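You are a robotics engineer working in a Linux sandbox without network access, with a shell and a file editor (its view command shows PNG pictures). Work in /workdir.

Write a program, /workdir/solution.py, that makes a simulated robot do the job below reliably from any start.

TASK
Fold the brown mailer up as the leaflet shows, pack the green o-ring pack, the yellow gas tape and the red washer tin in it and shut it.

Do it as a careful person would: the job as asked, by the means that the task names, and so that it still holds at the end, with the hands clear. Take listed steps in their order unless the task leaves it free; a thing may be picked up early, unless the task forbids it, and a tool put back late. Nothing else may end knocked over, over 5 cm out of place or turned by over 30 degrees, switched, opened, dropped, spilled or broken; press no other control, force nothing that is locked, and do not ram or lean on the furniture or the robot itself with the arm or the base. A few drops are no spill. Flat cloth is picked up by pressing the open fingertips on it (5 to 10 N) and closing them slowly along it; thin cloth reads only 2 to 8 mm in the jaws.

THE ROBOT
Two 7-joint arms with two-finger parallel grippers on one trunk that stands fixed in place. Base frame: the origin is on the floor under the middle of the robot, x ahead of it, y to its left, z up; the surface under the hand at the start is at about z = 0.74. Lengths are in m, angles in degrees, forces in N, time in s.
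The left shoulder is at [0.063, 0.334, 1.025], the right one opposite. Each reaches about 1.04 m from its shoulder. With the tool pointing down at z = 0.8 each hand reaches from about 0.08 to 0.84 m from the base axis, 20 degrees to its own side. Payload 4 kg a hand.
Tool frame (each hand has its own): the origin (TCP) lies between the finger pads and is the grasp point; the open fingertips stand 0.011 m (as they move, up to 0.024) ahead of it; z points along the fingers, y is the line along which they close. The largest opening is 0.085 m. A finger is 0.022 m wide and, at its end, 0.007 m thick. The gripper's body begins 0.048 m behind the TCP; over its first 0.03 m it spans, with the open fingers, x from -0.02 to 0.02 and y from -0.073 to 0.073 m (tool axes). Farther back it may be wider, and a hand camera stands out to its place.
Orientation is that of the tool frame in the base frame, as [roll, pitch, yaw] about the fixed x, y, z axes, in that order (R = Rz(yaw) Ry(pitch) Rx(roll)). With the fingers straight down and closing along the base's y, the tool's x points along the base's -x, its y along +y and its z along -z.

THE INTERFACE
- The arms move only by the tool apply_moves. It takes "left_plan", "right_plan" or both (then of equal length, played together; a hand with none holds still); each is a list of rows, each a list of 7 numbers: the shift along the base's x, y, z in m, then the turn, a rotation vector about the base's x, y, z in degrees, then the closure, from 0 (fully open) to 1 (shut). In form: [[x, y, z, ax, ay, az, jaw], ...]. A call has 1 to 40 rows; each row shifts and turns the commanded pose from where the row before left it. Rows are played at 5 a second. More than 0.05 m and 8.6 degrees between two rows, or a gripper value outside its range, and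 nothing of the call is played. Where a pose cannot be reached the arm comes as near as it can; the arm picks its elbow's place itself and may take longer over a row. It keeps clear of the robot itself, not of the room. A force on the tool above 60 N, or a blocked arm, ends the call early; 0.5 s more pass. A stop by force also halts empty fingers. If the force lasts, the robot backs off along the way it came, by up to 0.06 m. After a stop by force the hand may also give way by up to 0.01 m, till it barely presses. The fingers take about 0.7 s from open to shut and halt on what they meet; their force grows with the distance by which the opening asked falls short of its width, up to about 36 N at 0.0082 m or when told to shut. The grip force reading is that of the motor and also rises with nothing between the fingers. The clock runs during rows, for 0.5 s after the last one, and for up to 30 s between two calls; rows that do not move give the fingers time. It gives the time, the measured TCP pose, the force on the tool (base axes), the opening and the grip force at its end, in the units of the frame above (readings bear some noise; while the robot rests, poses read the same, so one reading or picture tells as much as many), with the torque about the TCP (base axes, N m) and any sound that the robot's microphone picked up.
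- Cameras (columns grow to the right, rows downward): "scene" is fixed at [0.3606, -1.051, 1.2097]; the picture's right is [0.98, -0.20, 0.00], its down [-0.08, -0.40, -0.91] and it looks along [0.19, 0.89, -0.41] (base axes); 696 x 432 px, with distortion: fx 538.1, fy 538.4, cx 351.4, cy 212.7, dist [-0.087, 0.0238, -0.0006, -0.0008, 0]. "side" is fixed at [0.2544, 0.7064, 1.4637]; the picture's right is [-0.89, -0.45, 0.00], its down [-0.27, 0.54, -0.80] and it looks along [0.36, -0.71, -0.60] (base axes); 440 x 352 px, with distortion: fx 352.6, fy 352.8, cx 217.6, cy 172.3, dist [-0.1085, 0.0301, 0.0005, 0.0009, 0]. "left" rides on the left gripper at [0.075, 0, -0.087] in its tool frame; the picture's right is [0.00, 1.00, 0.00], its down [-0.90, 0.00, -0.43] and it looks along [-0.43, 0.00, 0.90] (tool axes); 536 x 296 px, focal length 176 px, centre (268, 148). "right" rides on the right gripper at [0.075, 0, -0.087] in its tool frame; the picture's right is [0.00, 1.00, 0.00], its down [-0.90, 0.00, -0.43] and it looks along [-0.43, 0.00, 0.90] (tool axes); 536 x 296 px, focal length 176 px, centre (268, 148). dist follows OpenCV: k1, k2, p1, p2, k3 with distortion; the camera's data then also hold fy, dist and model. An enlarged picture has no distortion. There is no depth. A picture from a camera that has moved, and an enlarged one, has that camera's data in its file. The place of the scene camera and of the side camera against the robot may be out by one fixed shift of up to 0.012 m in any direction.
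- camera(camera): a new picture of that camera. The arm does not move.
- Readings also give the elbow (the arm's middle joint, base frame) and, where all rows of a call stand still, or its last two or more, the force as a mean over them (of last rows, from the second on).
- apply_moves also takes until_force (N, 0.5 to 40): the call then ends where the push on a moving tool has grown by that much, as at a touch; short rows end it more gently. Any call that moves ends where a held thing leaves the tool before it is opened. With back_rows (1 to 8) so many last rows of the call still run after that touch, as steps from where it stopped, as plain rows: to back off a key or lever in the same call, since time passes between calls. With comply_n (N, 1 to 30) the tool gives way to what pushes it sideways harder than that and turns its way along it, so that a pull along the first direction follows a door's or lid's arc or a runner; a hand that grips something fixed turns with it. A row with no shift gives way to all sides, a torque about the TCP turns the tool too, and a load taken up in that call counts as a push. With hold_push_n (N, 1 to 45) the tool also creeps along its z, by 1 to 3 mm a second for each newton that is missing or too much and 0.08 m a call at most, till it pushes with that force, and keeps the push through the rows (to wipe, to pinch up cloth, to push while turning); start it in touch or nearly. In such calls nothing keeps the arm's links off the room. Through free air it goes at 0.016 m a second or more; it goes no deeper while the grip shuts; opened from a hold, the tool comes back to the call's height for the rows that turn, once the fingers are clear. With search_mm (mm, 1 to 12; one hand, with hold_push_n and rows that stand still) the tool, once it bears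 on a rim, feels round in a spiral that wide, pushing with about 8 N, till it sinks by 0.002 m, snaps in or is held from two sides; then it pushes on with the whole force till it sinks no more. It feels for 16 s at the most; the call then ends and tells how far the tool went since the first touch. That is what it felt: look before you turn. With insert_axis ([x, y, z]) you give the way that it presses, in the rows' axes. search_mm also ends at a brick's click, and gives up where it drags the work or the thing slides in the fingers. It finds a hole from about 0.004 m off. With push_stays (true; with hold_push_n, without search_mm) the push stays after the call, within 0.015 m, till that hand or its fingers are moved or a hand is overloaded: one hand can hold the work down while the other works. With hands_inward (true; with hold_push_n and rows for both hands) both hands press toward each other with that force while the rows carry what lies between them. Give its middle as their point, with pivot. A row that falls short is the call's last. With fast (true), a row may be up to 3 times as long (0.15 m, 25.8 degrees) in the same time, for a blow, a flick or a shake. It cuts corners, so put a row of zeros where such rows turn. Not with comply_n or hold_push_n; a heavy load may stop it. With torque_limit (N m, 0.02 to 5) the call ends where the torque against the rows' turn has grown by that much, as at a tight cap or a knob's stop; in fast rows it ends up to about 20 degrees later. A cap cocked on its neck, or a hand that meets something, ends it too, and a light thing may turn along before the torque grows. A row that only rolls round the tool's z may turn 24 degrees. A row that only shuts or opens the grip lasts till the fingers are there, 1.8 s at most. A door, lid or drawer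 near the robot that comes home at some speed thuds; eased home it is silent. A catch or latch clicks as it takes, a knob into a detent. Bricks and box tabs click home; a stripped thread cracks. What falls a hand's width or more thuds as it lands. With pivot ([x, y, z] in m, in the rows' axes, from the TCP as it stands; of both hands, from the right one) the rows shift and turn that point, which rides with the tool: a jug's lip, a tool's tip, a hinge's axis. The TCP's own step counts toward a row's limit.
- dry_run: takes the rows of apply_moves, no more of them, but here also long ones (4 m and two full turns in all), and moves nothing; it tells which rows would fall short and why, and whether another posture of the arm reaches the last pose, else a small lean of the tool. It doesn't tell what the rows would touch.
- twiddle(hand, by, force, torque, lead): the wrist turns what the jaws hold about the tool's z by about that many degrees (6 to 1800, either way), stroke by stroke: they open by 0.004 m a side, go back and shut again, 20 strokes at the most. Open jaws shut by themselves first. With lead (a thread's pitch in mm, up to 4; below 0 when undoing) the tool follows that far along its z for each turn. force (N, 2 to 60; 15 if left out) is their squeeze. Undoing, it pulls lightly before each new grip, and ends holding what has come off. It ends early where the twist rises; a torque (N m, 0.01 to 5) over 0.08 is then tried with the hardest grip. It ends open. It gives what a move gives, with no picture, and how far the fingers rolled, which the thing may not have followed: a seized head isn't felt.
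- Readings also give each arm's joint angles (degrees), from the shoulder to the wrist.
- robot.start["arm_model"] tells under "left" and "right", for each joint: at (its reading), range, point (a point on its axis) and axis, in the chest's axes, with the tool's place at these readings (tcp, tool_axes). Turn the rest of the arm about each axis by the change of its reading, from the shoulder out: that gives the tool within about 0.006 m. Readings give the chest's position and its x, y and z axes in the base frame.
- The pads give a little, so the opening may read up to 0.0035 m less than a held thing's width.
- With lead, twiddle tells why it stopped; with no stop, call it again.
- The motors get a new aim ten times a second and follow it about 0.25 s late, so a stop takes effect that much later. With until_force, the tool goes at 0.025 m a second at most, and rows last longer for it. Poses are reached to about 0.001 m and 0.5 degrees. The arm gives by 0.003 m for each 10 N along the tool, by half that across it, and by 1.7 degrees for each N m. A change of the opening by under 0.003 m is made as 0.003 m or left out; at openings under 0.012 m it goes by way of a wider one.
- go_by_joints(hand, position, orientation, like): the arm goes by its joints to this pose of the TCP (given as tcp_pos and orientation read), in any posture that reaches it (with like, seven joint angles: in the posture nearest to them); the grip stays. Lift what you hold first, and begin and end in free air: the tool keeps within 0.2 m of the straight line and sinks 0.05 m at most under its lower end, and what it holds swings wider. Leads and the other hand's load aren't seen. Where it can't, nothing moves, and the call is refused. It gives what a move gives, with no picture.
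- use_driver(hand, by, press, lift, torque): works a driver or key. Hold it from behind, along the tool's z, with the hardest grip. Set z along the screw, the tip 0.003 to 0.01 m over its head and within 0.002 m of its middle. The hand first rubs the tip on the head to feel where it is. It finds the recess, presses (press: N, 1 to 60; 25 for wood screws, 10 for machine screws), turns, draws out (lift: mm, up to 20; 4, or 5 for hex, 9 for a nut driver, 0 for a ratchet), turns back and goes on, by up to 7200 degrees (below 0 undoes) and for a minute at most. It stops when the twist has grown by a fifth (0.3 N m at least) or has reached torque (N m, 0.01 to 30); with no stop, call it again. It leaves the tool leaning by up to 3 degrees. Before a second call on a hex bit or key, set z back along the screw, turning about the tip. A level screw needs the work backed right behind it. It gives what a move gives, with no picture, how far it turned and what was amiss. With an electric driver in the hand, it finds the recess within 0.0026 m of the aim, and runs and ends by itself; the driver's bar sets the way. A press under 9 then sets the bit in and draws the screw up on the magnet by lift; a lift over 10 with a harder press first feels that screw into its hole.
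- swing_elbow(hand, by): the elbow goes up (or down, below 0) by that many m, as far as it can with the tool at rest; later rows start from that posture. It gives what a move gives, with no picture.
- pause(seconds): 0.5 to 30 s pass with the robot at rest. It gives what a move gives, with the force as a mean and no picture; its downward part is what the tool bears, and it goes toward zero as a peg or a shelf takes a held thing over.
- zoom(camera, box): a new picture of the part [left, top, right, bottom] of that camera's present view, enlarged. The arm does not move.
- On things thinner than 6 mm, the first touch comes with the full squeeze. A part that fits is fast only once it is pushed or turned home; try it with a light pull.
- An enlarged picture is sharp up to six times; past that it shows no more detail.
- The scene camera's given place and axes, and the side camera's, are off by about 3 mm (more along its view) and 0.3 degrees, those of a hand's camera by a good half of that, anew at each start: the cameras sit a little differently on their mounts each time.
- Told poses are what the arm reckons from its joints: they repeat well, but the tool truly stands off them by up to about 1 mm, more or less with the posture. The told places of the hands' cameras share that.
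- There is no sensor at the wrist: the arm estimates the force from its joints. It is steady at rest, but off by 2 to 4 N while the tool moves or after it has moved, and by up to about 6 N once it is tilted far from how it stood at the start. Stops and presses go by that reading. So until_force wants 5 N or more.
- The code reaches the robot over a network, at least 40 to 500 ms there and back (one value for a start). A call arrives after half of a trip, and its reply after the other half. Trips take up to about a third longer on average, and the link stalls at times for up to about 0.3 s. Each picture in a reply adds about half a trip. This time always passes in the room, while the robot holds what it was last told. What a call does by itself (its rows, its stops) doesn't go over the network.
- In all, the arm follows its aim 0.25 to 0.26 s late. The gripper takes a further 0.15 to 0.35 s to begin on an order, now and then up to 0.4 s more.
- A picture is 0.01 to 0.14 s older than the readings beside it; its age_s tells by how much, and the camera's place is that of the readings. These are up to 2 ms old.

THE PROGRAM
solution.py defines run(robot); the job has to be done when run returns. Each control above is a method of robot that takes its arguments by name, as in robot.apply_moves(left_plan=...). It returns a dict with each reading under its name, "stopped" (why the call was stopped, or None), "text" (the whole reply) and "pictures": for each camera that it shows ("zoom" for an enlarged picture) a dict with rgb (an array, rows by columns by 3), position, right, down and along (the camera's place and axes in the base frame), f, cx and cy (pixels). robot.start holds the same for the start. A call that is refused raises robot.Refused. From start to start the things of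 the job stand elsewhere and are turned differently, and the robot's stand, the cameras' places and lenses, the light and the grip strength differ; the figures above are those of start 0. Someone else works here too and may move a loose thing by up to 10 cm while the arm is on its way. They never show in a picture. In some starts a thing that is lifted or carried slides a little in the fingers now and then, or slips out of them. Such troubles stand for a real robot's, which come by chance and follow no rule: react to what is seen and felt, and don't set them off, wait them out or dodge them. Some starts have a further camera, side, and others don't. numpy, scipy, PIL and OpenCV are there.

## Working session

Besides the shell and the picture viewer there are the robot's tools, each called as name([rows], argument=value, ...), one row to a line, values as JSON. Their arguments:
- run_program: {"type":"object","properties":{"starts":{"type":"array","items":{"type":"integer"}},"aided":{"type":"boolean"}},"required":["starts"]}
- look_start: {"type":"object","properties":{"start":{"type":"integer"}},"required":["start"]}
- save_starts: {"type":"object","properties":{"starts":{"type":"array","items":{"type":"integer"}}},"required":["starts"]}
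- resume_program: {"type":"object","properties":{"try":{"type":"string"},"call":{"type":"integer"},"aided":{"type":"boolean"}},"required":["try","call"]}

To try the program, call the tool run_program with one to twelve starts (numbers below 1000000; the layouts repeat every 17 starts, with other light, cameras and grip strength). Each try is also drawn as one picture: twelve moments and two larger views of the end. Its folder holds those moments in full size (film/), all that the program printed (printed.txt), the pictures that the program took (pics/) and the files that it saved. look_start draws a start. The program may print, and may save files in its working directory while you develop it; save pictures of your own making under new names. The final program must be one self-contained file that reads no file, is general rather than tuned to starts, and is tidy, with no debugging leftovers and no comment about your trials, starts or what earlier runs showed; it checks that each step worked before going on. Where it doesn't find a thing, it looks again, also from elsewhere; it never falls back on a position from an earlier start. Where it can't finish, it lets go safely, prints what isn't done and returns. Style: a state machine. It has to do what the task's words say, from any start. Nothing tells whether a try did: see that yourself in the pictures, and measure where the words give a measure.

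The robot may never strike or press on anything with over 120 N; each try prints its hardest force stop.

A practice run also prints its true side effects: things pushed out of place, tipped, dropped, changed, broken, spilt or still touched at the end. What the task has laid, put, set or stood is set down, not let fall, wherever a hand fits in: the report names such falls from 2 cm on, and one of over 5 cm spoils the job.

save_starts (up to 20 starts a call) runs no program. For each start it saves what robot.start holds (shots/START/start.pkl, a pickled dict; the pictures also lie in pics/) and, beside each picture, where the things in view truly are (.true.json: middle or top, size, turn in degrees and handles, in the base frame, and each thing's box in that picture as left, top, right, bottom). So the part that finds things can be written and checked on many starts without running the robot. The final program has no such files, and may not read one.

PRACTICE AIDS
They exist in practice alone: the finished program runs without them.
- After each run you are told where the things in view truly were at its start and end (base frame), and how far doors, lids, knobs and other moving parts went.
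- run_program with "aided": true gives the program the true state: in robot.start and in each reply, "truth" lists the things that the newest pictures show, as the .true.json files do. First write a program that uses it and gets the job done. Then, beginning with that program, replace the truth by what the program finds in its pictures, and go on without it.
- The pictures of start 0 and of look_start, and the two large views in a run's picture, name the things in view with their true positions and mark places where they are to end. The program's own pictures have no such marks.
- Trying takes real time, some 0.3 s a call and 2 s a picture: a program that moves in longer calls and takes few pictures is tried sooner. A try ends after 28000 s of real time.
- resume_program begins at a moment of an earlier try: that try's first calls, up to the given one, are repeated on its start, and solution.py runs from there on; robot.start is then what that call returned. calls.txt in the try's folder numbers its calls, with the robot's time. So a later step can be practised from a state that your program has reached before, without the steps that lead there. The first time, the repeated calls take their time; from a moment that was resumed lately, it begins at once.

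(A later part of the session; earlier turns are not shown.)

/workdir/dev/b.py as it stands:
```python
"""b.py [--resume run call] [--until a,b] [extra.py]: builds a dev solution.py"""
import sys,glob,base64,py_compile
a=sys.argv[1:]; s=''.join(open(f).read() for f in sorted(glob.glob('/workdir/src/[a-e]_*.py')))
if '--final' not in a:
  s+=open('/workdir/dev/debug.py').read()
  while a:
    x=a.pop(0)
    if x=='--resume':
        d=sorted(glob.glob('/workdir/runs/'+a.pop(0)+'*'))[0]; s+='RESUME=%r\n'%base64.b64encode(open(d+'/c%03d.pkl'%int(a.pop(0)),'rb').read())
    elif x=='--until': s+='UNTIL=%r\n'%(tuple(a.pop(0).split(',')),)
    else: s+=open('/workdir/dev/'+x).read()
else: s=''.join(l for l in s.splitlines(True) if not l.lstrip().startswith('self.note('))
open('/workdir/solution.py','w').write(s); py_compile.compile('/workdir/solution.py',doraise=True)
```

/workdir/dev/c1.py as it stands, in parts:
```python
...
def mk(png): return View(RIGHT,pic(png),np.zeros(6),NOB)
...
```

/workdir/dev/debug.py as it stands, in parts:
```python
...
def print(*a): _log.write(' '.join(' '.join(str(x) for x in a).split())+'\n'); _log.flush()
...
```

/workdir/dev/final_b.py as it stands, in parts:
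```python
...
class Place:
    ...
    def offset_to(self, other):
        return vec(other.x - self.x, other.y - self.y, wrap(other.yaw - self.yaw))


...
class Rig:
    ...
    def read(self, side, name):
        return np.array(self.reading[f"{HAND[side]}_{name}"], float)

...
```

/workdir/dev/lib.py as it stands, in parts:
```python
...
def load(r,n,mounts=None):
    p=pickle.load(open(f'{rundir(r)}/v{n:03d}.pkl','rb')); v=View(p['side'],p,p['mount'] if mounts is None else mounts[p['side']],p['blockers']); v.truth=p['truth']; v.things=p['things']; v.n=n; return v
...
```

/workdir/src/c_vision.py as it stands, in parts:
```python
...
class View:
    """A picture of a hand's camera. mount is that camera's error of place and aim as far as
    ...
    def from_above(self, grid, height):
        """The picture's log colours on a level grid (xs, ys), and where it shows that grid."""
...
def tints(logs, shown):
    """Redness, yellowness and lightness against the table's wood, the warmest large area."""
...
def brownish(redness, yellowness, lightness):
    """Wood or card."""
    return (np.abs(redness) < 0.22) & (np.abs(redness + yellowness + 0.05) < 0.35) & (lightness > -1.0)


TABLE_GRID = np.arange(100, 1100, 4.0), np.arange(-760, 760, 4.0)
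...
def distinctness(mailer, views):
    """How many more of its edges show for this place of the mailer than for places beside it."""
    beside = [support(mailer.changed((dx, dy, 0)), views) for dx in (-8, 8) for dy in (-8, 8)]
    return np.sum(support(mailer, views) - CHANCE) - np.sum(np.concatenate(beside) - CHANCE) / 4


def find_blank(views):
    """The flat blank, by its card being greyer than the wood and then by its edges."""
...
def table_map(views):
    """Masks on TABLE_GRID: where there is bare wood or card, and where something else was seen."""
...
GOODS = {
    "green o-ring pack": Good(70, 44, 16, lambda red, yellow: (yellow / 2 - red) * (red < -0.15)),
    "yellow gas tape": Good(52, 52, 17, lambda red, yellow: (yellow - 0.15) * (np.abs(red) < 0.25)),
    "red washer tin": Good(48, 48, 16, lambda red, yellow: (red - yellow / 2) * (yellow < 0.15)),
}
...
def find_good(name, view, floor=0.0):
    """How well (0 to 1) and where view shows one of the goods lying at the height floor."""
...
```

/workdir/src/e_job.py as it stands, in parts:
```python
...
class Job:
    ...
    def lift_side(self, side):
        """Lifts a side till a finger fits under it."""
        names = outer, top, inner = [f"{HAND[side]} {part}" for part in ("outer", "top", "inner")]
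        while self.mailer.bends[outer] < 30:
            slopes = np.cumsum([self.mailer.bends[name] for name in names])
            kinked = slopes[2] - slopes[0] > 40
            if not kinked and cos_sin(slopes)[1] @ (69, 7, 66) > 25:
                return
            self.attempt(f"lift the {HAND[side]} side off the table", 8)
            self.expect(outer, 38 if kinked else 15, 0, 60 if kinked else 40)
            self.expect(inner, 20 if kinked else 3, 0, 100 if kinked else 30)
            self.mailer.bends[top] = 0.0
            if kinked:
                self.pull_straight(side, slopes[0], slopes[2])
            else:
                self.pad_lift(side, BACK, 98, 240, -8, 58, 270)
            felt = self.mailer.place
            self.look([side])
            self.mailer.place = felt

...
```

```bash
cd /workdir; cat dev/c1.py; nproc
cat > dev/c4.py <<'E'
"""find_blank and table_map under colour casts"""
exec(open('/workdir/dev/c1.py').read().split("if __name__")[0])
from multiprocessing import Pool
CASTS={'none':((1,1,1),(1,1,1)),'cyan':((.66,1,1.22),(1,1,1)),'cyan2':((.66,1,1.22),(.66,1,1.22)),'warm':((1.2,1,.65),(1.2,1,.65)),'mag':((1.1,.8,1.1),(.8,1.1,.8)),'dark':((.5,.5,.5),(.5,.5,.5)),'bright':((1.35,1.35,1.35),(1.35,1.35,1.35))}
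def one(d):
    cv2.setNumThreads(1)
    fs=sorted(glob.glob(d+'/v*.pkl'))
    ps=[pickle.load(open(f,'rb')) for f in fs[2:4]]
    out=d.split('_')[-1]+' '
    base=None
    for c,gs in CASTS.items():
        vs=[View(p['side'],{**p,'rgb':np.clip(p['rgb']*np.array(g),0,255)},p['mount'],p['blockers']) for p,g in zip(ps,gs)]
        m=find_blank(vs); base=base or m
        bare,cl=table_map(vs)
        out+=f" {c}:{distinctness(m,vs):.0f}/{np.abs(base.place.offset_to(m.place)).max():.0f}/{cl.sum()}"
    return out
if __name__=='__main__':
    with Pool(os.cpu_count()) as P:
        for r in P.map(one,sorted(glob.glob('/workdir/runs/06[01]_*'))): print(r)
E
time python3 dev/c4.py
```

```text
"""colour of the wood per camera, old and new reference"""
exec(open('/workdir/dev/lib.py').read())
def pic(png):
    j=json.load(open(png[:-4]+'.json')); j['rgb']=np.array(Image.open(png).convert('RGB')); return j
def mk(png): return View(RIGHT,pic(png),np.zeros(6),NOB)
def ref_old(logs,shown):
    red,green,blue=cv2.split(logs); values=np.dstack([red-green,green-blue,green])
    lit=shown&(green>np.log(70))&(red>green)&(green>blue+0.1)
    return np.median(values[lit if lit.any() else ...].reshape(-1,3),0)
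def ref_new(logs,shown):
    red,green,blue=cv2.split(logs); values=np.dstack([red-green,green-blue,green])
    lit=shown&(green>np.percentile(green[shown],80)-0.9)
    wood=lit&(red-blue>np.percentile((red-blue)[lit],85)-0.3)
    return np.median(values[wood],0)
if __name__=='__main__':
    R=[]
    for p in sorted(glob.glob('/workdir/shots/*/pics/000_[lr]*t.png'))+sorted(glob.glob('/workdir/runs/06[23]_*/pics/000_[lr]*t.png')):
        v=mk(p); l,s=v.from_above(GOODS_GRID,8); R.append((*ref_new(l,s),*ref_old(l,s)))
        if np.abs(np.array(R[-1][:3])-R[-1][3:]).max()>0.04: print(p[9:],np.array(R[-1]))
    R=np.array(R); print(len(R)); print(np.percentile(R[:,:3],[0,2,10,50,90,98,100],axis=0).T)
2
start116  none:197/0/6532 cyan:197/0/6408 cyan2:196/0/6197 warm:198/0/6005 mag:196/0/6464 dark:197/0/2906 bright:196/0/6979
start17  none:143/0/7697 cyan:142/0/7174 cyan2:142/0/6454 warm:145/0/10160 mag:143/0/7768 dark:145/0/6106 bright:142/0/11495
start35  none:163/0/1856 cyan:162/0/2638 cyan2:162/0/2553 warm:165/0/955 mag:163/0/2231 dark:163/0/601 bright:161/0/3388
start57  none:196/0/6473 cyan:196/0/4708 cyan2:196/0/4125 warm:197/0/6653 mag:196/0/6233 dark:196/0/3156 bright:193/0/6743
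start75  none:183/0/4046 cyan:183/0/3881 cyan2:183/0/4094 warm:183/0/3030 mag:183/0/3681 dark:182/0/907 bright:182/0/4659
start97  none:159/0/4503 cyan:158/0/4370 cyan2:158/0/4773 warm:159/0/3489 mag:158/0/4170 dark:157/0/913 bright:158/0/5345
start206  none:161/0/5148 cyan:160/0/5076 cyan2:160/0/5091 warm:162/0/4326 mag:161/0/5045 dark:165/0/1877 bright:159/0/5510
start225  none:159/0/4793 cyan:159/0/5012 cyan2:159/0/5339 warm:159/0/2753 mag:159/0/4321 dark:157/0/1212 bright:159/0/5530
start249  none:186/0/1898 cyan:185/0/1682 cyan2:185/0/3463 warm:186/0/1577 mag:185/0/2009 dark:184/0/912 bright:185/0/2327
start268  none:177/0/1168 cyan:177/0/1561 cyan2:178/0/1646 warm:175/0/855 mag:177/0/1345 dark:175/0/786 bright:23/363/2466
start305  none:190/0/2451 cyan:189/0/2659 cyan2:189/0/2669 warm:188/0/1789 mag:189/0/2477 dark:190/0/1242 bright:24/367/2724
start35  none:161/0/2017 cyan:160/0/2738 cyan2:160/0/2571 warm:163/0/965 mag:161/0/2273 dark:162/0/607 bright:157/3/3412
real	2m0.264s
user	3m35.757s
sys	0m0.952s
```

```bash
cd /workdir; cat > dev/c5.py <<'E'
exec(open('/workdir/dev/c1.py').read().split("if __name__")[0])
def stat(v):
    l,s=v.from_above(TABLE_GRID,3); x=np.exp(l)-12
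    r,y,li=tints(l,s); w=s&brownish(r,y,li)
    return np.median(x[w],0).round(), np.mean(x[w][:,0]>250).round(2)
R=[]
for p in sorted(glob.glob('/workdir/shots/*/pics/000_[lr]*t.png'))+sorted(glob.glob('/workdir/runs/06[0123]_*/pics/000_[lr]*t.png')):
    m,c=stat(mk(p)); R.append((m[0],c,p[9:],m))
R.sort(key=lambda r:-r[0])
for r in R[:12]: print(r)
print(len(R),np.percentile([r[0] for r in R],[0,10,50,90,100]))
for r in R:
    if '268' in r[2] or '305' in r[2]: print(r)
E
python3 dev/c5.py
```

```text
(np.float32(228.0), np.float64(0.02), 'runs/062_start1009/pics/000_right.png', array([228., 185., 123.], dtype=float32))
(np.float32(227.0), np.float64(0.12), 'shots/8/pics/000_left.png', array([227., 187., 135.], dtype=float32))
(np.float32(219.0), np.float64(0.28), 'shots/12/pics/000_left.png', array([219., 187., 152.], dtype=float32))
(np.float32(219.0), np.float64(0.01), 'shots/2051/pics/000_right.png', array([219., 174., 118.], dtype=float32))
(np.float32(216.0), np.float64(0.03), 'shots/13/pics/000_right.png', array([216., 181., 133.], dtype=float32))
(np.float32(215.0), np.float64(0.01), 'shots/2036/pics/000_right.png', array([215., 178., 126.], dtype=float32))
(np.float32(214.0), np.float64(0.0), 'shots/2021/pics/000_left.png', array([214., 181., 135.], dtype=float32))
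(np.float32(214.0), np.float64(0.03), 'shots/7/pics/000_right.png', array([214., 173., 114.], dtype=float32))
(np.float32(210.0), np.float64(0.0), 'runs/062_start1006/pics/000_left.png', array([210., 178., 128.], dtype=float32))
(np.float32(209.0), np.float64(0.03), 'runs/061_start268/pics/000_right.png', array([209., 154., 100.], dtype=float32))
(np.float32(208.0), np.float64(0.0), 'shots/8/pics/000_right.png', array([208., 175., 125.], dtype=float32))
(np.float32(207.0), np.float64(0.0), 'shots/13/pics/000_left.png', array([207., 166., 119.], dtype=float32))
212 [106.  141.1 169.5 202.  228. ]
(np.float32(209.0), np.float64(0.03), 'runs/061_start268/pics/000_right.png', array([209., 154., 100.], dtype=float32))
(np.float32(186.0), np.float64(0.05), 'runs/061_start268/pics/000_left.png', array([186., 157., 116.], dtype=float32))
(np.float32(184.0), np.float64(0.0), 'runs/061_start305/pics/000_left.png', array([184., 158., 114.], dtype=float32))
(np.float32(170.0), np.float64(0.0), 'runs/061_start305/pics/000_right.png', array([170., 141.,  99.], dtype=float32))
```

```bash
cd /workdir; cat > dev/c6.py <<'E'
"""find_blank when both cameras are as bright as the brightest seen"""
exec(open('/workdir/dev/c1.py').read().split("if __name__")[0])
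from multiprocessing import Pool
def stat(v):
    l,s=v.from_above(TABLE_GRID,3); x=np.exp(l)-12
    r,y,li=tints(l,s); w=s&brownish(r,y,li)
    return np.median(x[w],0)[0]
def one(d):
    cv2.setNumThreads(1)
    fs=sorted(glob.glob(d+'/v*.pkl'))
    ps=[pickle.load(open(f,'rb')) for f in fs[2:4]]
    lv=[stat(View(p['side'],p,p['mount'],p['blockers'])) for p in ps]
    out=d.split('_')[-1]+' '+str(np.round(lv))
    base=None
    for c in (None,220,232,242):
        vs=[View(p['side'],{**p,'rgb':np.clip(p['rgb']*np.float64(c/l if c else 1),0,255)},p['mount'],p['blockers']) for p,l in zip(ps,lv)]
        m=find_blank(vs); base=base or m
        out+=f" {c}:{distinctness(m,vs):.0f}/{np.abs(base.place.offset_to(m.place)).max():.0f} "+','.join('%.2f'%max(find_good(g,v)[0] for v in vs) for g in GOODS)
    return out
if __name__=='__main__':
    with Pool(os.cpu_count()) as P:
        for r in P.map(one,sorted(glob.glob('/workdir/runs/06[01]_*'))): print(r)
E
time python3 dev/c6.py
```

```text
start116 [160. 169.] None:197/0 0.95,0.93,0.94 220:196/0 0.94,0.93,0.94 232:196/0 0.94,0.93,0.94 242:196/0 0.95,0.93,0.94
start17 [132. 136.] None:143/0 0.95,0.89,0.94 220:142/0 0.86,0.62,0.93 232:142/0 0.86,0.61,0.94 242:141/0 0.86,0.60,0.94
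start35 [155. 188.] None:163/0 0.92,0.87,0.94 220:163/0 0.92,0.87,0.93 232:163/0 0.92,0.87,0.94 242:163/0 0.92,0.87,0.94
start57 [193. 186.] None:196/0 0.94,0.90,0.95 220:196/0 0.94,0.90,0.95 232:196/0 0.94,0.90,0.95 242:196/0 0.94,0.90,0.95
start75 [144. 182.] None:183/0 0.94,0.90,0.95 220:183/0 0.94,0.91,0.94 232:183/0 0.94,0.91,0.94 242:182/0 0.92,0.91,0.94
start97 [172. 182.] None:159/0 0.94,0.87,0.95 220:159/0 0.95,0.87,0.95 232:159/0 0.94,0.87,0.95 242:157/0 0.94,0.87,0.95
start206 [152. 162.] None:161/0 0.94,0.89,0.91 220:163/1 0.94,0.89,0.85 232:162/1 0.94,0.89,0.84 242:160/1 0.94,0.89,0.91
start225 [181. 168.] None:159/0 0.92,0.84,0.93 220:160/0 0.92,0.85,0.93 232:160/0 0.92,0.85,0.93 242:158/0 0.93,0.85,0.93
start249 [131. 141.] None:186/0 0.95,0.94,0.94 220:186/0 0.95,0.94,0.92 232:186/0 0.95,0.94,0.93 242:183/0 0.79,0.94,0.93
start268 [184. 196.] None:177/0 0.95,0.82,0.95 220:177/0 0.95,0.82,0.95 232:175/0 0.95,0.52,0.95 242:174/0 0.95,0.51,0.95
start305 [189. 204.] None:190/0 0.94,0.89,0.94 220:188/0 0.94,0.89,0.94 232:187/0 0.93,0.89,0.86 242:185/0 0.93,0.89,0.86
start35 [155. 188.] None:161/0 0.91,0.87,0.94 220:161/0 0.92,0.87,0.94 232:161/0 0.92,0.87,0.94 242:161/0 0.91,0.87,0.94
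real	1m22.230s
user	2m11.561s
sys	0m1.657s
```

```bash
cd /workdir; sed -i 's/kinked = slopes\[2\] - slopes\[0\] > 40/kinked = slopes[2] - slopes[0] > 34/' src/e_job.py; grep -n "kinked =" src/e_job.py; python3 dev/b.py --final; cp solution.py dev/final_c.py; python3 dev/b.py
```

```text
680:            kinked = slopes[2] - slopes[0] > 34
```

run_program(starts=[1014,1016,2101,2103,2105,2108,2110,2112], aided=true)

```text
start 1014: the program ran to its end; ended at 1726 s after 635 calls; force stops 0; side effects: none; picture: runs/070_start1014/film.png
truly, at the start (base frame, m): brown mailer middle [0.565, 0.026, 0.741], turned 114.0 degrees; green o-ring pack middle [0.668, -0.266, 0.748], turned -145.0 degrees; brown mailer inside top [0.561, 0.024, 0.743], turned 114.0 degrees; yellow gas tape middle [0.431, -0.293, 0.748], turned 57.0 degrees; red washer tin middle [0.573, 0.335, 0.748], turned 84.0 degrees; brown mailer right inner wall middle [0.48, 0.216, 0.741], turned to 0.0 degrees (shut 90.0, open 0.0); brown mailer right wall top middle [0.495, 0.182, 0.741], turned to 0.0 degrees (shut 90.0, open 0.0); brown mailer right outer wall middle [0.511, 0.147, 0.741], turned to -0.0 degrees (shut 90.0, open 0.0); brown mailer left lid wing middle [0.442, -0.153, 0.741], turned to 0.0 degrees (shut 90.0, open 0.0); brown mailer right front ear middle [0.599, 0.174, 0.741], turned to -0.0 degrees (shut 90.0, open 0.0); brown mailer left back ear middle [0.53, -0.122, 0.741], turned to 0.0 degrees (shut 90.0, open 0.0); brown mailer right back ear middle [0.431, 0.099, 0.741], turned to 0.0 degrees (shut 90.0, open 0.0); brown mailer left inner wall middle [0.65, -0.164, 0.741], turned to 0.0 degrees (shut 90.0, open 0.0); brown mailer left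 wall top middle [0.635, -0.13, 0.741], turned to 0.0 degrees (shut 90.0, open 0.0); brown mailer left outer wall middle [0.619, -0.095, 0.741], turned to -0.0 degrees (shut 90.0, open 0.0); brown mailer lid middle [0.396, -0.05, 0.741], turned to -0.0 degrees (shut 90.0, open 0.0)
truly, at the end (base frame, m): brown mailer middle [0.566, -0.001, 0.741], turned -85.0 degrees; green o-ring pack middle [0.544, -0.002, 0.751], turned -84.0 degrees; brown mailer inside top [0.57, -0.001, 0.743], turned -85.0 degrees; yellow gas tape middle [0.596, -0.043, 0.751], turned 53.0 degrees; red washer tin middle [0.594, 0.026, 0.751], turned 87.0 degrees; brown mailer left wall top middle [0.558, 0.094, 0.811], turned to 90.1 degrees (shut 90.0, open 0.0); brown mailer right wall top middle [0.574, -0.096, 0.81], turned to 92.0 degrees (shut 90.0, open 0.0); brown mailer left front ear middle [0.525, 0.091, 0.775], turned to 89.5 degrees (shut 90.0, open 0.0); brown mailer right front ear middle [0.541, -0.099, 0.775], turned to 89.5 degrees (shut 90.0, open 0.0); brown mailer left outer wall middle [0.558, 0.097, 0.776], turned to 89.6 degrees (shut 90.0, open 0.0); brown mailer left inner wall middle [0.558, 0.09, 0.777], turned to 89.3 degrees (shut 90.0, open 0.0); brown mailer right outer wall middle [0.574, -0.099, 0.776], turned to 89.6 degrees (shut 90.0, open 0.0); brown mailer left lid wing middle [0.56, 0.08, 0.783], turned to 103.2 degrees (shut 90.0, open 0.0); brown mailer right inner wall middle [0.574, -0.092, 0.776], turned to 87.4 degrees (shut 90.0, open 0.0); brown mailer right lid wing middle [0.574, -0.083, 0.783], turned to 100.1 degrees (shut 90.0, open 0.0); brown mailer left back ear middle [0.59, 0.097, 0.774], turned to 89.5 degrees (shut 90.0, open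 0.0)
truly, parts that move: brown mailer right inner wall turns from 90 (shut) to 0 (open) degrees: 0 at the start, -0.3 to 107.7 on the way, 87.4 at the end; brown mailer right wall top turns from 90 (shut) to 0 (open) degrees: 0 at the start, 0 to 99.2 on the way, 92 at the end; brown mailer right outer wall turns from 90 (shut) to 0 (open) degrees: -0 at the start, -0 to 90.4 on the way, 89.6 at the end; brown mailer left lid wing turns from 90 (shut) to 0 (open) degrees: 0 at the start, 0 to 172 on the way, 103.2 at the end; brown mailer right front ear turns from 90 (shut) to 0 (open) degrees: -0 at the start, -61.5 to 164.9 on the way, 89.5 at the end; brown mailer left back ear turns from 90 (shut) to 0 (open) degrees: 0 at the start, -51.1 to 164.2 on the way, 89.5 at the end; brown mailer right back ear turns from 90 (shut) to 0 (open) degrees: 0 at the start, -60.9 to 163.6 on the way, 89.5 at the end; brown mailer left inner wall turns from 90 (shut) to 0 (open) degrees: 0 at the start, -1.4 to 106.4 on the way, 89.3 at the end

start 1016: the program ran to its end; ended at 1692 s after 600 calls; force stops 0; side effects: none; picture: runs/070_start1016/film.png
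truly, at the start (base frame, m): brown mailer middle [0.573, -0.059, 0.741], turned 58.0 degrees; green o-ring pack middle [0.441, -0.496, 0.748], turned 58.0 degrees; brown mailer inside top [0.57, -0.057, 0.743], turned 58.0 degrees; yellow gas tape middle [0.582, -0.478, 0.748], turned 146.0 degrees; red washer tin middle [0.579, 0.216, 0.748], turned -122.0 degrees; brown mailer right back ear middle [0.559, 0.092, 0.741], turned to 0.0 degrees (shut 90.0, open 0.0); brown mailer right lid wing middle [0.476, 0.135, 0.741], turned to 0.0 degrees (shut 90.0, open 0.0); brown mailer right outer wall middle [0.644, 0.053, 0.741], turned to -0.0 degrees (shut 90.0, open 0.0); brown mailer back wall middle [0.494, -0.01, 0.741], turned to -0.0 degrees (shut 90.0, open 0.0); brown mailer right wall top middle [0.664, 0.085, 0.741], turned to 0.0 degrees (shut 90.0, open 0.0); brown mailer lid middle [0.416, 0.039, 0.741], turned to -0.0 degrees (shut 90.0, open 0.0); brown mailer right inner wall middle [0.684, 0.117, 0.741], turned to 0.0 degrees (shut 90.0, open 0.0); brown mailer tuck flap middle [0.341, 0.086, 0.741], turned to -0.0 degrees (shut 90.0, open 0.0); brown mailer right front ear middle [0.715, -0.006, 0.741], turned to -0.0 degrees (shut 90.0, open 0.0); brown mailer left lid wing middle [0.356, -0.056, 0.741], turned to 0.0 degrees (shut 90.0, open 0.0); brown mailer left back ear middle [0.43, -0.113, 0.741], turned to 0.0 degrees (shut 90.0, open 0.0)
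truly, at the end (base frame, m): brown mailer middle [0.556, -0.003, 0.741], turned -88.0 degrees; green o-ring pack middle [0.535, -0.007, 0.751], turned 94.0 degrees; brown mailer inside top [0.56, -0.003, 0.743], turned -88.0 degrees; yellow gas tape middle [0.585, -0.048, 0.751], turned 145.0 degrees; red washer tin middle [0.584, 0.019, 0.751], turned -142.0 degrees; brown mailer right wall top middle [0.559, -0.098, 0.81], turned to 91.9 degrees (shut 90.0, open 0.0); brown mailer left wall top middle [0.552, 0.092, 0.81], turned to 92.7 degrees (shut 90.0, open 0.0); brown mailer right front ear middle [0.526, -0.099, 0.775], turned to 89.5 degrees (shut 90.0, open 0.0); brown mailer left front ear middle [0.519, 0.091, 0.775], turned to 89.5 degrees (shut 90.0, open 0.0); brown mailer right outer wall middle [0.559, -0.101, 0.776], turned to 89.6 degrees (shut 90.0, open 0.0); brown mailer left outer wall middle [0.552, 0.096, 0.776], turned to 89.6 degrees (shut 90.0, open 0.0); brown mailer right inner wall middle [0.559, -0.094, 0.776], turned to 87.5 degrees (shut 90.0, open 0.0); brown mailer right lid wing middle [0.56, -0.084, 0.783], turned to 102.6 degrees (shut 90.0, open 0.0); brown mailer left inner wall middle [0.552, 0.089, 0.776], turned to 86.7 degrees (shut 90.0, open 0.0); brown mailer left lid wing middle [0.554, 0.078, 0.783], turned to 103.2 degrees (shut 90.0, open 0.0); brown mailer right back ear middle [0.591, -0.097, 0.774], turned to 89.5 degrees (shut 90.0, open 0.0)
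truly, parts that move: brown mailer right back ear turns from 90 (shut) to 0 (open) degrees: 0 at the start, -62.5 to 162.6 on the way, 89.5 at the end; brown mailer right lid wing turns from 90 (shut) to 0 (open) degrees: 0 at the start, 0 to 172 on the way, 102.6 at the end; brown mailer right outer wall turns from 90 (shut) to 0 (open) degrees: -0 at the start, -0.2 to 90.4 on the way, 89.6 at the end; brown mailer back wall turns from 90 (shut) to 0 (open) degrees: -0 at the start, -0.3 to 157.2 on the way, 91.1 at the end; brown mailer right wall top turns from 90 (shut) to 0 (open) degrees: 0 at the start, 0 to 98 on the way, 91.9 at the end; brown mailer lid turns from 90 (shut) to 0 (open) degrees: -0 at the start, -1.1 to 91.2 on the way, 91.1 at the end; brown mailer right inner wall turns from 90 (shut) to 0 (open) degrees: 0 at the start, -0.1 to 107.5 on the way, 87.5 at the end; brown mailer tuck flap turns from 90 (shut) to 0 (open) degrees: -0 at the start, -1.7 to 144.4 on the way, 88.5 at the end

start 2101: the program ran to its end; ended at 1493 s after 555 calls; force stops 0; side effects: none; picture: runs/070_start2101/film.png
truly, at the start (base frame, m): brown mailer middle [0.574, -0.075, 0.741], turned -123.0 degrees; green o-ring pack middle [0.509, -0.42, 0.748], turned 73.0 degrees; brown mailer inside top [0.578, -0.077, 0.743], turned -123.0 degrees; yellow gas tape middle [0.381, -0.346, 0.748], turned -74.0 degrees; red washer tin middle [0.379, 0.319, 0.748], turned -63.0 degrees; brown mailer right inner wall middle [0.462, -0.25, 0.741], turned to 0.0 degrees (shut 90.0, open 0.0); brown mailer right wall top middle [0.482, -0.219, 0.741], turned to 0.0 degrees (shut 90.0, open 0.0); brown mailer right outer wall middle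 [0.502, -0.187, 0.741], turned to -0.0 degrees (shut 90.0, open 0.0); brown mailer right back ear middle [0.586, -0.227, 0.741], turned to 0.0 degrees (shut 90.0, open 0.0); brown mailer front wall middle [0.496, -0.024, 0.741], turned to 0.0 degrees (shut 90.0, open 0.0); brown mailer right front ear middle [0.431, -0.127, 0.741], turned to -0.0 degrees (shut 90.0, open 0.0); brown mailer left front ear middle [0.562, 0.077, 0.741], turned to -0.0 degrees (shut 90.0, open 0.0); brown mailer right lid wing middle [0.669, -0.27, 0.741], turned to 0.0 degrees (shut 90.0, open 0.0); brown mailer back wall middle [0.653, -0.126, 0.741], turned to -0.0 degrees (shut 90.0, open 0.0); brown mailer left outer wall middle [0.646, 0.037, 0.741], turned to -0.0 degrees (shut 90.0, open 0.0); brown mailer lid middle [0.73, -0.175, 0.741], turned to -0.0 degrees (shut 90.0, open 0.0)
truly, at the end (base frame, m): brown mailer middle [0.561, 0.005, 0.741], turned -86.0 degrees; green o-ring pack middle [0.539, 0.002, 0.751], turned 95.0 degrees; brown mailer inside top [0.564, 0.006, 0.743], turned -86.0 degrees; yellow gas tape middle [0.592, -0.042, 0.751], turned -100.0 degrees; red washer tin middle [0.584, 0.03, 0.751], turned -56.0 degrees; brown mailer left wall top middle [0.554, 0.1, 0.81], turned to 91.2 degrees (shut 90.0, open 0.0); brown mailer right wall top middle [0.567, -0.09, 0.811], turned to 90.2 degrees (shut 90.0, open 0.0); brown mailer left front ear middle [0.521, 0.098, 0.775], turned to 89.5 degrees (shut 90.0, open 0.0); brown mailer left outer wall middle [0.554, 0.104, 0.776], turned to 89.6 degrees (shut 90.0, open 0.0); brown mailer right front ear middle [0.534, -0.092, 0.775], turned to 89.5 degrees (shut 90.0, open 0.0); brown mailer left inner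 wall middle [0.554, 0.097, 0.776], turned to 88.2 degrees (shut 90.0, open 0.0); brown mailer left lid wing middle [0.556, 0.086, 0.783], turned to 103.2 degrees (shut 90.0, open 0.0); brown mailer right outer wall middle [0.567, -0.093, 0.776], turned to 89.6 degrees (shut 90.0, open 0.0); brown mailer left back ear middle [0.586, 0.102, 0.774], turned to 89.5 degrees (shut 90.0, open 0.0); brown mailer right inner wall middle [0.567, -0.086, 0.777], turned to 89.2 degrees (shut 90.0, open 0.0); brown mailer right lid wing middle [0.567, -0.076, 0.783], turned to 101.7 degrees (shut 90.0, open 0.0)
truly, parts that move: brown mailer right inner wall turns from 90 (shut) to 0 (open) degrees: 0 at the start, 0 to 107.9 on the way, 89.2 at the end; brown mailer right wall top turns from 90 (shut) to 0 (open) degrees: 0 at the start, 0 to 97.8 on the way, 90.2 at the end; brown mailer right outer wall turns from 90 (shut) to 0 (open) degrees: -0 at the start, -0 to 90.4 on the way, 89.6 at the end; brown mailer right back ear turns from 90 (shut) to 0 (open) degrees: 0 at the start, -59.5 to 165.2 on the way, 89.5 at the end; brown mailer front wall turns from 90 (shut) to 0 (open) degrees: 0 at the start, 0 to 152.5 on the way, 89.2 at the end; brown mailer right front ear turns from 90 (shut) to 0 (open) degrees: -0 at the start, -59.6 to 164.8 on the way, 89.5 at the end; brown mailer left front ear turns from 90 (shut) to 0 (open) degrees: -0 at the start, -42.4 to 172 on the way, 89.5 at the end; brown mailer right lid wing turns from 90 (shut) to 0 (open) degrees: 0 at the start, 0 to 172 on the way, 101.7 at the end

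start 2103: the program ran to its end; ended at 1510 s after 535 calls; force stops 0; side effects: none; picture: runs/070_start2103/film.png
truly, at the start (base frame, m): brown mailer middle [0.592, -0.067, 0.741], turned -122.0 degrees; green o-ring pack middle [0.608, -0.434, 0.748], turned -80.0 degrees; brown mailer inside top [0.596, -0.069, 0.743], turned -122.0 degrees; yellow gas tape middle [0.514, -0.419, 0.748], turned -67.0 degrees; red washer tin middle [0.504, 0.266, 0.748], turned -7.0 degrees; brown mailer front wall middle [0.513, -0.017, 0.741], turned to 0.0 degrees (shut 90.0, open 0.0); brown mailer left front ear middle [0.578, 0.085, 0.741], turned to -0.0 degrees (shut 90.0, open 0.0); brown mailer right front ear middle [0.45, -0.121, 0.741], turned to -0.0 degrees (shut 90.0, open 0.0); brown mailer left outer wall middle [0.663, 0.046, 0.741], turned to -0.0 degrees (shut 90.0, open 0.0); brown mailer left wall top middle [0.683, 0.078, 0.741], turned to 0.0 degrees (shut 90.0, open 0.0); brown mailer right inner wall middle [0.482, -0.243, 0.741], turned to 0.0 degrees (shut 90.0, open 0.0); brown mailer right outer wall middle [0.522, -0.18, 0.741], turned to -0.0 degrees (shut 90.0, open 0.0); brown mailer right wall top middle [0.501, -0.212, 0.741], turned to 0.0 degrees (shut 90.0, open 0.0); brown mailer left inner wall middle [0.703, 0.11, 0.741], turned to 0.0 degrees (shut 90.0, open 0.0); brown mailer back wall middle [0.672, -0.116, 0.741], turned to -0.0 degrees (shut 90.0, open 0.0); brown mailer left back ear middle [0.735, -0.013, 0.741], turned to 0.0 degrees (shut 90.0, open 0.0)
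truly, at the end (base frame, m): brown mailer middle [0.558, 0.006, 0.741], turned -87.0 degrees; green o-ring pack middle [0.534, 0.004, 0.751], turned -86.0 degrees; brown mailer inside top [0.562, 0.006, 0.743], turned -87.0 degrees; yellow gas tape middle [0.584, -0.04, 0.751], turned -70.0 degrees; red washer tin middle [0.582, 0.031, 0.751], turned -4.0 degrees; brown mailer left wall top middle [0.553, 0.101, 0.811], turned to 89.3 degrees (shut 90.0, open 0.0); brown mailer right wall top middle [0.563, -0.089, 0.81], turned to 91.2 degrees (shut 90.0, open 0.0); brown mailer left front ear middle [0.52, 0.1, 0.775], turned to 89.5 degrees (shut 90.0, open 0.0); brown mailer left outer wall middle [0.553, 0.105, 0.776], turned to 89.6 degrees (shut 90.0, open 0.0); brown mailer right front ear middle [0.53, -0.09, 0.775], turned to 89.5 degrees (shut 90.0, open 0.0); brown mailer left inner wall middle [0.553, 0.097, 0.777], turned to 90.1 degrees (shut 90.0, open 0.0); brown mailer left lid wing middle [0.555, 0.087, 0.783], turned to 103.2 degrees (shut 90.0, open 0.0); brown mailer right outer wall middle [0.563, -0.092, 0.776], turned to 89.6 degrees (shut 90.0, open 0.0); brown mailer left back ear middle [0.585, 0.103, 0.774], turned to 89.5 degrees (shut 90.0, open 0.0); brown mailer right inner wall middle [0.562, -0.085, 0.776], turned to 88.2 degrees (shut 90.0, open 0.0); brown mailer right lid wing middle [0.563, -0.076, 0.783], turned to 100.2 degrees (shut 90.0, open 0.0)
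truly, parts that move: brown mailer front wall turns from 90 (shut) to 0 (open) degrees: 0 at the start, 0 to 158.9 on the way, 89.2 at the end; brown mailer left front ear turns from 90 (shut) to 0 (open) degrees: -0 at the start, -64.6 to 169.2 on the way, 89.5 at the end; brown mailer right front ear turns from 90 (shut) to 0 (open) degrees: -0 at the start, -65.3 to 168.5 on the way, 89.5 at the end; brown mailer left outer wall turns from 90 (shut) to 0 (open) degrees: -0 at the start, -0 to 90.4 on the way, 89.6 at the end; brown mailer left wall top turns from 90 (shut) to 0 (open) degrees: 0 at the start, 0 to 99.6 on the way, 89.3 at the end; brown mailer right inner wall turns from 90 (shut) to 0 (open) degrees: 0 at the start, -0.1 to 100.3 on the way, 88.2 at the end; brown mailer right outer wall turns from 90 (shut) to 0 (open) degrees: -0 at the start, -0 to 90.4 on the way, 89.6 at the end; brown mailer right wall top turns from 90 (shut) to 0 (open) degrees: 0 at the start, 0 to 99.1 on the way, 91.2 at the end

start 2105: the program ran to its end; ended at 1462 s after 556 calls; force stops 0; side effects: none; picture: runs/070_start2105/film.png
truly, at the start (base frame, m): brown mailer middle [0.552, 0.018, 0.741], turned -2.0 degrees; green o-ring pack middle [0.638, -0.297, 0.748], turned -124.0 degrees; brown mailer inside top [0.552, 0.022, 0.743], turned -2.0 degrees; yellow gas tape middle [0.397, -0.201, 0.748], turned 72.0 degrees; red washer tin middle [0.526, 0.468, 0.748], turned -89.0 degrees; brown mailer front wall middle [0.55, -0.075, 0.741], turned to 0.0 degrees (shut 90.0, open 0.0); brown mailer left lid wing middle [0.444, 0.206, 0.741], turned to 0.0 degrees (shut 90.0, open 0.0); brown mailer left front ear middle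 [0.428, -0.071, 0.741], turned to -0.0 degrees (shut 90.0, open 0.0); brown mailer tuck flap middle [0.559, 0.292, 0.741], turned to -0.0 degrees (shut 90.0, open 0.0); brown mailer lid middle [0.557, 0.203, 0.741], turned to -0.0 degrees (shut 90.0, open 0.0); brown mailer left back ear middle [0.433, 0.113, 0.741], turned to 0.0 degrees (shut 90.0, open 0.0); brown mailer right front ear middle [0.671, -0.077, 0.741], turned to -0.0 degrees (shut 90.0, open 0.0); brown mailer back wall middle [0.554, 0.112, 0.741], turned to -0.0 degrees (shut 90.0, open 0.0); brown mailer left outer wall middle [0.419, 0.021, 0.741], turned to -0.0 degrees (shut 90.0, open 0.0); brown mailer right lid wing middle [0.67, 0.201, 0.741], turned to 0.0 degrees (shut 90.0, open 0.0); brown mailer left wall top middle [0.381, 0.022, 0.741], turned to 0.0 degrees (shut 90.0, open 0.0)
truly, at the end (base frame, m): brown mailer middle [0.551, 0.005, 0.741], turned -90.0 degrees; green o-ring pack middle [0.529, 0.007, 0.751], turned -89.0 degrees; brown mailer inside top [0.555, 0.005, 0.743], turned -90.0 degrees; yellow gas tape middle [0.578, -0.04, 0.751], turned 51.0 degrees; red washer tin middle [0.579, 0.029, 0.751], turned -89.0 degrees; brown mailer left wall top middle [0.551, 0.101, 0.81], turned to 90.6 degrees (shut 90.0, open 0.0); brown mailer right wall top middle [0.551, -0.09, 0.81], turned to 90.6 degrees (shut 90.0, open 0.0); brown mailer left front ear middle [0.518, 0.101, 0.775], turned to 89.5 degrees (shut 90.0, open 0.0); brown mailer left outer wall middle [0.551, 0.104, 0.776], turned to 89.6 degrees (shut 90.0, open 0.0); brown mailer right front ear middle [0.518, -0.09, 0.775], turned to 89.5 degrees (shut 90.0, open 0.0); brown mailer left inner wall middle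 [0.551, 0.097, 0.776], turned to 88.9 degrees (shut 90.0, open 0.0); brown mailer left lid wing middle [0.552, 0.087, 0.783], turned to 103.2 degrees (shut 90.0, open 0.0); brown mailer right outer wall middle [0.551, -0.093, 0.776], turned to 89.6 degrees (shut 90.0, open 0.0); brown mailer right inner wall middle [0.551, -0.086, 0.776], turned to 88.8 degrees (shut 90.0, open 0.0); brown mailer right lid wing middle [0.553, -0.077, 0.783], turned to 100.4 degrees (shut 90.0, open 0.0); brown mailer left back ear middle [0.583, 0.101, 0.774], turned to 89.5 degrees (shut 90.0, open 0.0)
truly, parts that move: brown mailer front wall turns from 90 (shut) to 0 (open) degrees: 0 at the start, 0 to 157.8 on the way, 89.2 at the end; brown mailer left lid wing turns from 90 (shut) to 0 (open) degrees: 0 at the start, 0 to 172 on the way, 103.2 at the end; brown mailer left front ear turns from 90 (shut) to 0 (open) degrees: -0 at the start, -60.4 to 166 on the way, 89.5 at the end; brown mailer tuck flap turns from 90 (shut) to 0 (open) degrees: -0 at the start, -0.3 to 145.1 on the way, 88.5 at the end; brown mailer lid turns from 90 (shut) to 0 (open) degrees: -0 at the start, -1.2 to 91.2 on the way, 91.1 at the end; brown mailer left back ear turns from 90 (shut) to 0 (open) degrees: 0 at the start, -61.4 to 164.1 on the way, 89.5 at the end; brown mailer right front ear turns from 90 (shut) to 0 (open) degrees: -0 at the start, -62.9 to 166.7 on the way, 89.5 at the end; brown mailer back wall turns from 90 (shut) to 0 (open) degrees: -0 at the start, -0.1 to 157.8 on the way, 91.1 at the end

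start 2108: the program ran to its end; ended at 1440 s after 512 calls; force stops 0; side effects: none; picture: runs/070_start2108/film.png
truly, at the start (base frame, m): brown mailer middle [0.611, -0.229, 0.741], turned -64.0 degrees; green o-ring pack middle [0.522, -0.52, 0.748], turned 10.0 degrees; brown mailer inside top [0.615, -0.227, 0.743], turned -64.0 degrees; yellow gas tape middle [0.477, -0.429, 0.748], turned -72.0 degrees; red washer tin middle [0.615, 0.069, 0.748], turned -59.0 degrees; brown mailer left inner wall middle [0.52, -0.042, 0.741], turned to 0.0 degrees (shut 90.0, open 0.0); brown mailer left front ear middle [0.475, -0.16, 0.741], turned to -0.0 degrees (shut 90.0, open 0.0); brown mailer left wall top middle [0.537, -0.075, 0.741], turned to 0.0 degrees (shut 90.0, open 0.0); brown mailer left outer wall middle [0.553, -0.11, 0.741], turned to -0.0 degrees (shut 90.0, open 0.0); brown mailer right front ear middle [0.582, -0.379, 0.741], turned to -0.0 degrees (shut 90.0, open 0.0); brown mailer right inner wall middle [0.702, -0.416, 0.741], turned to 0.0 degrees (shut 90.0, open 0.0); brown mailer right wall top middle [0.686, -0.383, 0.741], turned to 0.0 degrees (shut 90.0, open 0.0); brown mailer left back ear middle [0.641, -0.08, 0.741], turned to 0.0 degrees (shut 90.0, open 0.0); brown mailer right outer wall middle [0.67, -0.349, 0.741], turned to -0.0 degrees (shut 90.0, open 0.0); brown mailer front wall middle [0.528, -0.27, 0.741], turned to 0.0 degrees (shut 90.0, open 0.0); brown mailer left lid wing middle [0.729, -0.046, 0.741], turned to 0.0 degrees (shut 90.0, open 0.0)
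truly, at the end (base frame, m): brown mailer middle [0.558, 0.001, 0.741], turned -89.0 degrees; green o-ring pack middle [0.537, -0.002, 0.751], turned 94.0 degrees; brown mailer inside top [0.562, 0.001, 0.743], turned -89.0 degrees; yellow gas tape middle [0.586, -0.043, 0.751], turned -68.0 degrees; red washer tin middle [0.587, 0.025, 0.751], turned -57.0 degrees; brown mailer left wall top middle [0.556, 0.097, 0.81], turned to 91.2 degrees (shut 90.0, open 0.0); brown mailer right wall top middle [0.56, -0.094, 0.81], turned to 90.5 degrees (shut 90.0, open 0.0); brown mailer left front ear middle [0.523, 0.096, 0.775], turned to 89.5 degrees (shut 90.0, open 0.0); brown mailer right front ear middle [0.527, -0.094, 0.775], turned to 89.5 degrees (shut 90.0, open 0.0); brown mailer left outer wall middle [0.556, 0.1, 0.776], turned to 89.6 degrees (shut 90.0, open 0.0); brown mailer left inner wall middle [0.556, 0.093, 0.776], turned to 88.2 degrees (shut 90.0, open 0.0); brown mailer right outer wall middle [0.56, -0.097, 0.776], turned to 89.6 degrees (shut 90.0, open 0.0); brown mailer left lid wing middle [0.557, 0.083, 0.783], turned to 103.2 degrees (shut 90.0, open 0.0); brown mailer right inner wall middle [0.56, -0.09, 0.776], turned to 88.9 degrees (shut 90.0, open 0.0); brown mailer right lid wing middle [0.561, -0.08, 0.783], turned to 102.6 degrees (shut 90.0, open 0.0); brown mailer left back ear middle [0.588, 0.097, 0.774], turned to 89.5 degrees (shut 90.0, open 0.0)
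truly, parts that move: brown mailer left inner wall turns from 90 (shut) to 0 (open) degrees: 0 at the start, -1.3 to 108 on the way, 88.2 at the end; brown mailer left front ear turns from 90 (shut) to 0 (open) degrees: -0 at the start, -42.6 to 172 on the way, 89.5 at the end; brown mailer left wall top turns from 90 (shut) to 0 (open) degrees: 0 at the start, 0 to 98.5 on the way, 91.2 at the end; brown mailer left outer wall turns from 90 (shut) to 0 (open) degrees: -0 at the start, -0 to 90.4 on the way, 89.6 at the end; brown mailer right front ear turns from 90 (shut) to 0 (open) degrees: -0 at the start, -59.8 to 165.4 on the way, 89.5 at the end; brown mailer right inner wall turns from 90 (shut) to 0 (open) degrees: 0 at the start, -0.1 to 107.4 on the way, 88.9 at the end; brown mailer right wall top turns from 90 (shut) to 0 (open) degrees: 0 at the start, 0 to 98 on the way, 90.5 at the end; brown mailer left back ear turns from 90 (shut) to 0 (open) degrees: 0 at the start, -46.4 to 163.9 on the way, 89.5 at the end

start 2110: the program ran to its end; ended at 1551 s after 522 calls; force stops 0; side effects: none; picture: runs/070_start2110/film.png
truly, at the start (base frame, m): brown mailer middle [0.605, -0.011, 0.741], turned -111.0 degrees; green o-ring pack middle [0.77, -0.272, 0.748], turned 40.0 degrees; brown mailer inside top [0.609, -0.012, 0.743], turned -111.0 degrees; yellow gas tape middle [0.552, -0.306, 0.748], turned 136.0 degrees; red washer tin middle [0.735, 0.322, 0.748], turned -119.0 degrees; brown mailer left front ear middle [0.563, 0.135, 0.741], turned to -0.0 degrees (shut 90.0, open 0.0); brown mailer left wall top middle [0.667, 0.148, 0.741], turned to 0.0 degrees (shut 90.0, open 0.0); brown mailer left inner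 wall middle [0.68, 0.183, 0.741], turned to 0.0 degrees (shut 90.0, open 0.0); brown mailer left outer wall middle [0.653, 0.113, 0.741], turned to -0.0 degrees (shut 90.0, open 0.0); brown mailer front wall middle [0.518, 0.023, 0.741], turned to 0.0 degrees (shut 90.0, open 0.0); brown mailer right inner wall middle [0.53, -0.205, 0.741], turned to 0.0 degrees (shut 90.0, open 0.0); brown mailer right wall top middle [0.544, -0.17, 0.741], turned to 0.0 degrees (shut 90.0, open 0.0); brown mailer left back ear middle [0.735, 0.069, 0.741], turned to 0.0 degrees (shut 90.0, open 0.0); brown mailer right outer wall middle [0.557, -0.135, 0.741], turned to -0.0 degrees (shut 90.0, open 0.0); brown mailer right front ear middle [0.475, -0.091, 0.741], turned to -0.0 degrees (shut 90.0, open 0.0); brown mailer back wall middle [0.693, -0.045, 0.741], turned to -0.0 degrees (shut 90.0, open 0.0)
truly, at the end (base frame, m): brown mailer middle [0.558, 0.001, 0.741], turned -85.0 degrees; green o-ring pack middle [0.539, 0.002, 0.751], turned 96.0 degrees; brown mailer inside top [0.562, 0.001, 0.743], turned -85.0 degrees; yellow gas tape middle [0.592, -0.041, 0.751], turned 141.0 degrees; red washer tin middle [0.585, 0.026, 0.751], turned -115.0 degrees; brown mailer left wall top middle [0.549, 0.096, 0.81], turned to 90.8 degrees (shut 90.0, open 0.0); brown mailer right wall top middle [0.567, -0.094, 0.81], turned to 91.4 degrees (shut 90.0, open 0.0); brown mailer left front ear middle [0.517, 0.092, 0.775], turned to 89.5 degrees (shut 90.0, open 0.0); brown mailer right front ear middle [0.535, -0.097, 0.775], turned to 89.5 degrees (shut 90.0, open 0.0); brown mailer left outer wall middle [0.549, 0.099, 0.776], turned to 89.6 degrees (shut 90.0, open 0.0);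 brown mailer left inner wall middle [0.55, 0.092, 0.776], turned to 88.6 degrees (shut 90.0, open 0.0); brown mailer left lid wing middle [0.552, 0.082, 0.783], turned to 103.2 degrees (shut 90.0, open 0.0); brown mailer right outer wall middle [0.568, -0.097, 0.776], turned to 89.6 degrees (shut 90.0, open 0.0); brown mailer right inner wall middle [0.567, -0.09, 0.776], turned to 88.0 degrees (shut 90.0, open 0.0); brown mailer right lid wing middle [0.567, -0.08, 0.783], turned to 102.5 degrees (shut 90.0, open 0.0); brown mailer left back ear middle [0.581, 0.099, 0.774], turned to 89.5 degrees (shut 90.0, open 0.0)
truly, parts that move: brown mailer left front ear turns from 90 (shut) to 0 (open) degrees: -0 at the start, -52.9 to 170.2 on the way, 89.5 at the end; brown mailer left wall top turns from 90 (shut) to 0 (open) degrees: 0 at the start, -0.7 to 98.1 on the way, 90.8 at the end; brown mailer left inner wall turns from 90 (shut) to 0 (open) degrees: 0 at the start, -1.3 to 105.9 on the way, 88.6 at the end; brown mailer left outer wall turns from 90 (shut) to 0 (open) degrees: -0 at the start, -0 to 90.4 on the way, 89.6 at the end; brown mailer front wall turns from 90 (shut) to 0 (open) degrees: 0 at the start, 0 to 155.4 on the way, 89.2 at the end; brown mailer right inner wall turns from 90 (shut) to 0 (open) degrees: 0 at the start, 0 to 108.6 on the way, 88 at the end; brown mailer right wall top turns from 90 (shut) to 0 (open) degrees: 0 at the start, 0 to 99.4 on the way, 91.4 at the end; brown mailer left back ear turns from 90 (shut) to 0 (open) degrees: 0 at the start, -52.9 to 163.4 on the way, 89.5 at the end

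start 2112: the program ran to its end; ended at 1945 s after 612 calls; force stops 0; side effects: none; picture: runs/070_start2112/film.png
truly, at the start (base frame, m): brown mailer middle [0.557, -0.058, 0.741], turned -98.0 degrees; green o-ring pack middle [0.724, -0.319, 0.748], turned -162.0 degrees; brown mailer inside top [0.561, -0.059, 0.743], turned -98.0 degrees; yellow gas tape middle [0.584, -0.442, 0.748], turned 42.0 degrees; red washer tin middle [0.679, 0.296, 0.748], turned 62.0 degrees; brown mailer left inner wall middle [0.585, 0.148, 0.741], turned to 0.0 degrees (shut 90.0, open 0.0); brown mailer left wall top middle [0.58, 0.111, 0.741], turned to 0.0 degrees (shut 90.0, open 0.0); brown mailer left front ear middle [0.482, 0.074, 0.741], turned to -0.0 degrees (shut 90.0, open 0.0); brown mailer left outer wall middle [0.575, 0.073, 0.741], turned to -0.0 degrees (shut 90.0, open 0.0); brown mailer left back ear middle [0.665, 0.049, 0.741], turned to 0.0 degrees (shut 90.0, open 0.0); brown mailer front wall middle [0.465, -0.046, 0.741], turned to 0.0 degrees (shut 90.0, open 0.0); brown mailer right inner wall middle [0.529, -0.264, 0.741], turned to 0.0 degrees (shut 90.0, open 0.0); brown mailer right wall top middle [0.534, -0.228, 0.741], turned to 0.0 degrees (shut 90.0, open 0.0); brown mailer right outer wall middle [0.539, -0.19, 0.741], turned to -0.0 degrees (shut 90.0, open 0.0); brown mailer right front ear middle [0.449, -0.166, 0.741], turned to -0.0 degrees (shut 90.0, open 0.0); brown mailer back wall middle [0.65, -0.071, 0.741], turned to -0.0 degrees (shut 90.0, open 0.0)
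truly, at the end (base frame, m): brown mailer middle [0.552, 0.009, 0.741], turned -86.0 degrees; green o-ring pack middle [0.531, 0.011, 0.751], turned -85.0 degrees; brown mailer inside top [0.556, 0.009, 0.743], turned -86.0 degrees; yellow gas tape middle [0.581, -0.036, 0.751], turned 53.0 degrees; red washer tin middle [0.579, 0.034, 0.751], turned 64.0 degrees; brown mailer left wall top middle [0.545, 0.104, 0.81], turned to 91.5 degrees (shut 90.0, open 0.0); brown mailer right wall top middle [0.558, -0.086, 0.81], turned to 90.7 degrees (shut 90.0, open 0.0); brown mailer left front ear middle [0.512, 0.102, 0.775], turned to 89.5 degrees (shut 90.0, open 0.0); brown mailer left outer wall middle [0.545, 0.107, 0.776], turned to 89.6 degrees (shut 90.0, open 0.0); brown mailer left inner wall middle [0.546, 0.1, 0.776], turned to 87.9 degrees (shut 90.0, open 0.0); brown mailer left lid wing middle [0.547, 0.09, 0.783], turned to 103.2 degrees (shut 90.0, open 0.0); brown mailer right front ear middle [0.525, -0.088, 0.775], turned to 89.5 degrees (shut 90.0, open 0.0); brown mailer left back ear middle [0.577, 0.106, 0.774], turned to 89.5 degrees (shut 90.0, open 0.0); brown mailer right outer wall middle [0.558, -0.089, 0.776], turned to 89.6 degrees (shut 90.0, open 0.0); brown mailer right inner wall middle [0.558, -0.082, 0.776], turned to 88.7 degrees (shut 90.0, open 0.0); brown mailer right lid wing middle [0.558, -0.072, 0.783], turned to 102.7 degrees (shut 90.0, open 0.0)
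truly, parts that move: brown mailer left inner wall turns from 90 (shut) to 0 (open) degrees: 0 at the start, -1.1 to 107.2 on the way, 87.9 at the end; brown mailer left wall top turns from 90 (shut) to 0 (open) degrees: 0 at the start, -0.2 to 98.5 on the way, 91.5 at the end; brown mailer left front ear turns from 90 (shut) to 0 (open) degrees: -0 at the start, -48.6 to 167.8 on the way, 89.5 at the end; brown mailer left outer wall turns from 90 (shut) to 0 (open) degrees: -0 at the start, -0 to 90.4 on the way, 89.6 at the end; brown mailer left back ear turns from 90 (shut) to 0 (open) degrees: 0 at the start, -50.2 to 164.6 on the way, 89.5 at the end; brown mailer front wall turns from 90 (shut) to 0 (open) degrees: 0 at the start, 0 to 154.3 on the way, 89.2 at the end; brown mailer right inner wall turns from 90 (shut) to 0 (open) degrees: 0 at the start, 0 to 106.7 on the way, 88.7 at the end; brown mailer right wall top turns from 90 (shut) to 0 (open) degrees: 0 at the start, 0 to 98 on the way, 90.7 at the end
```

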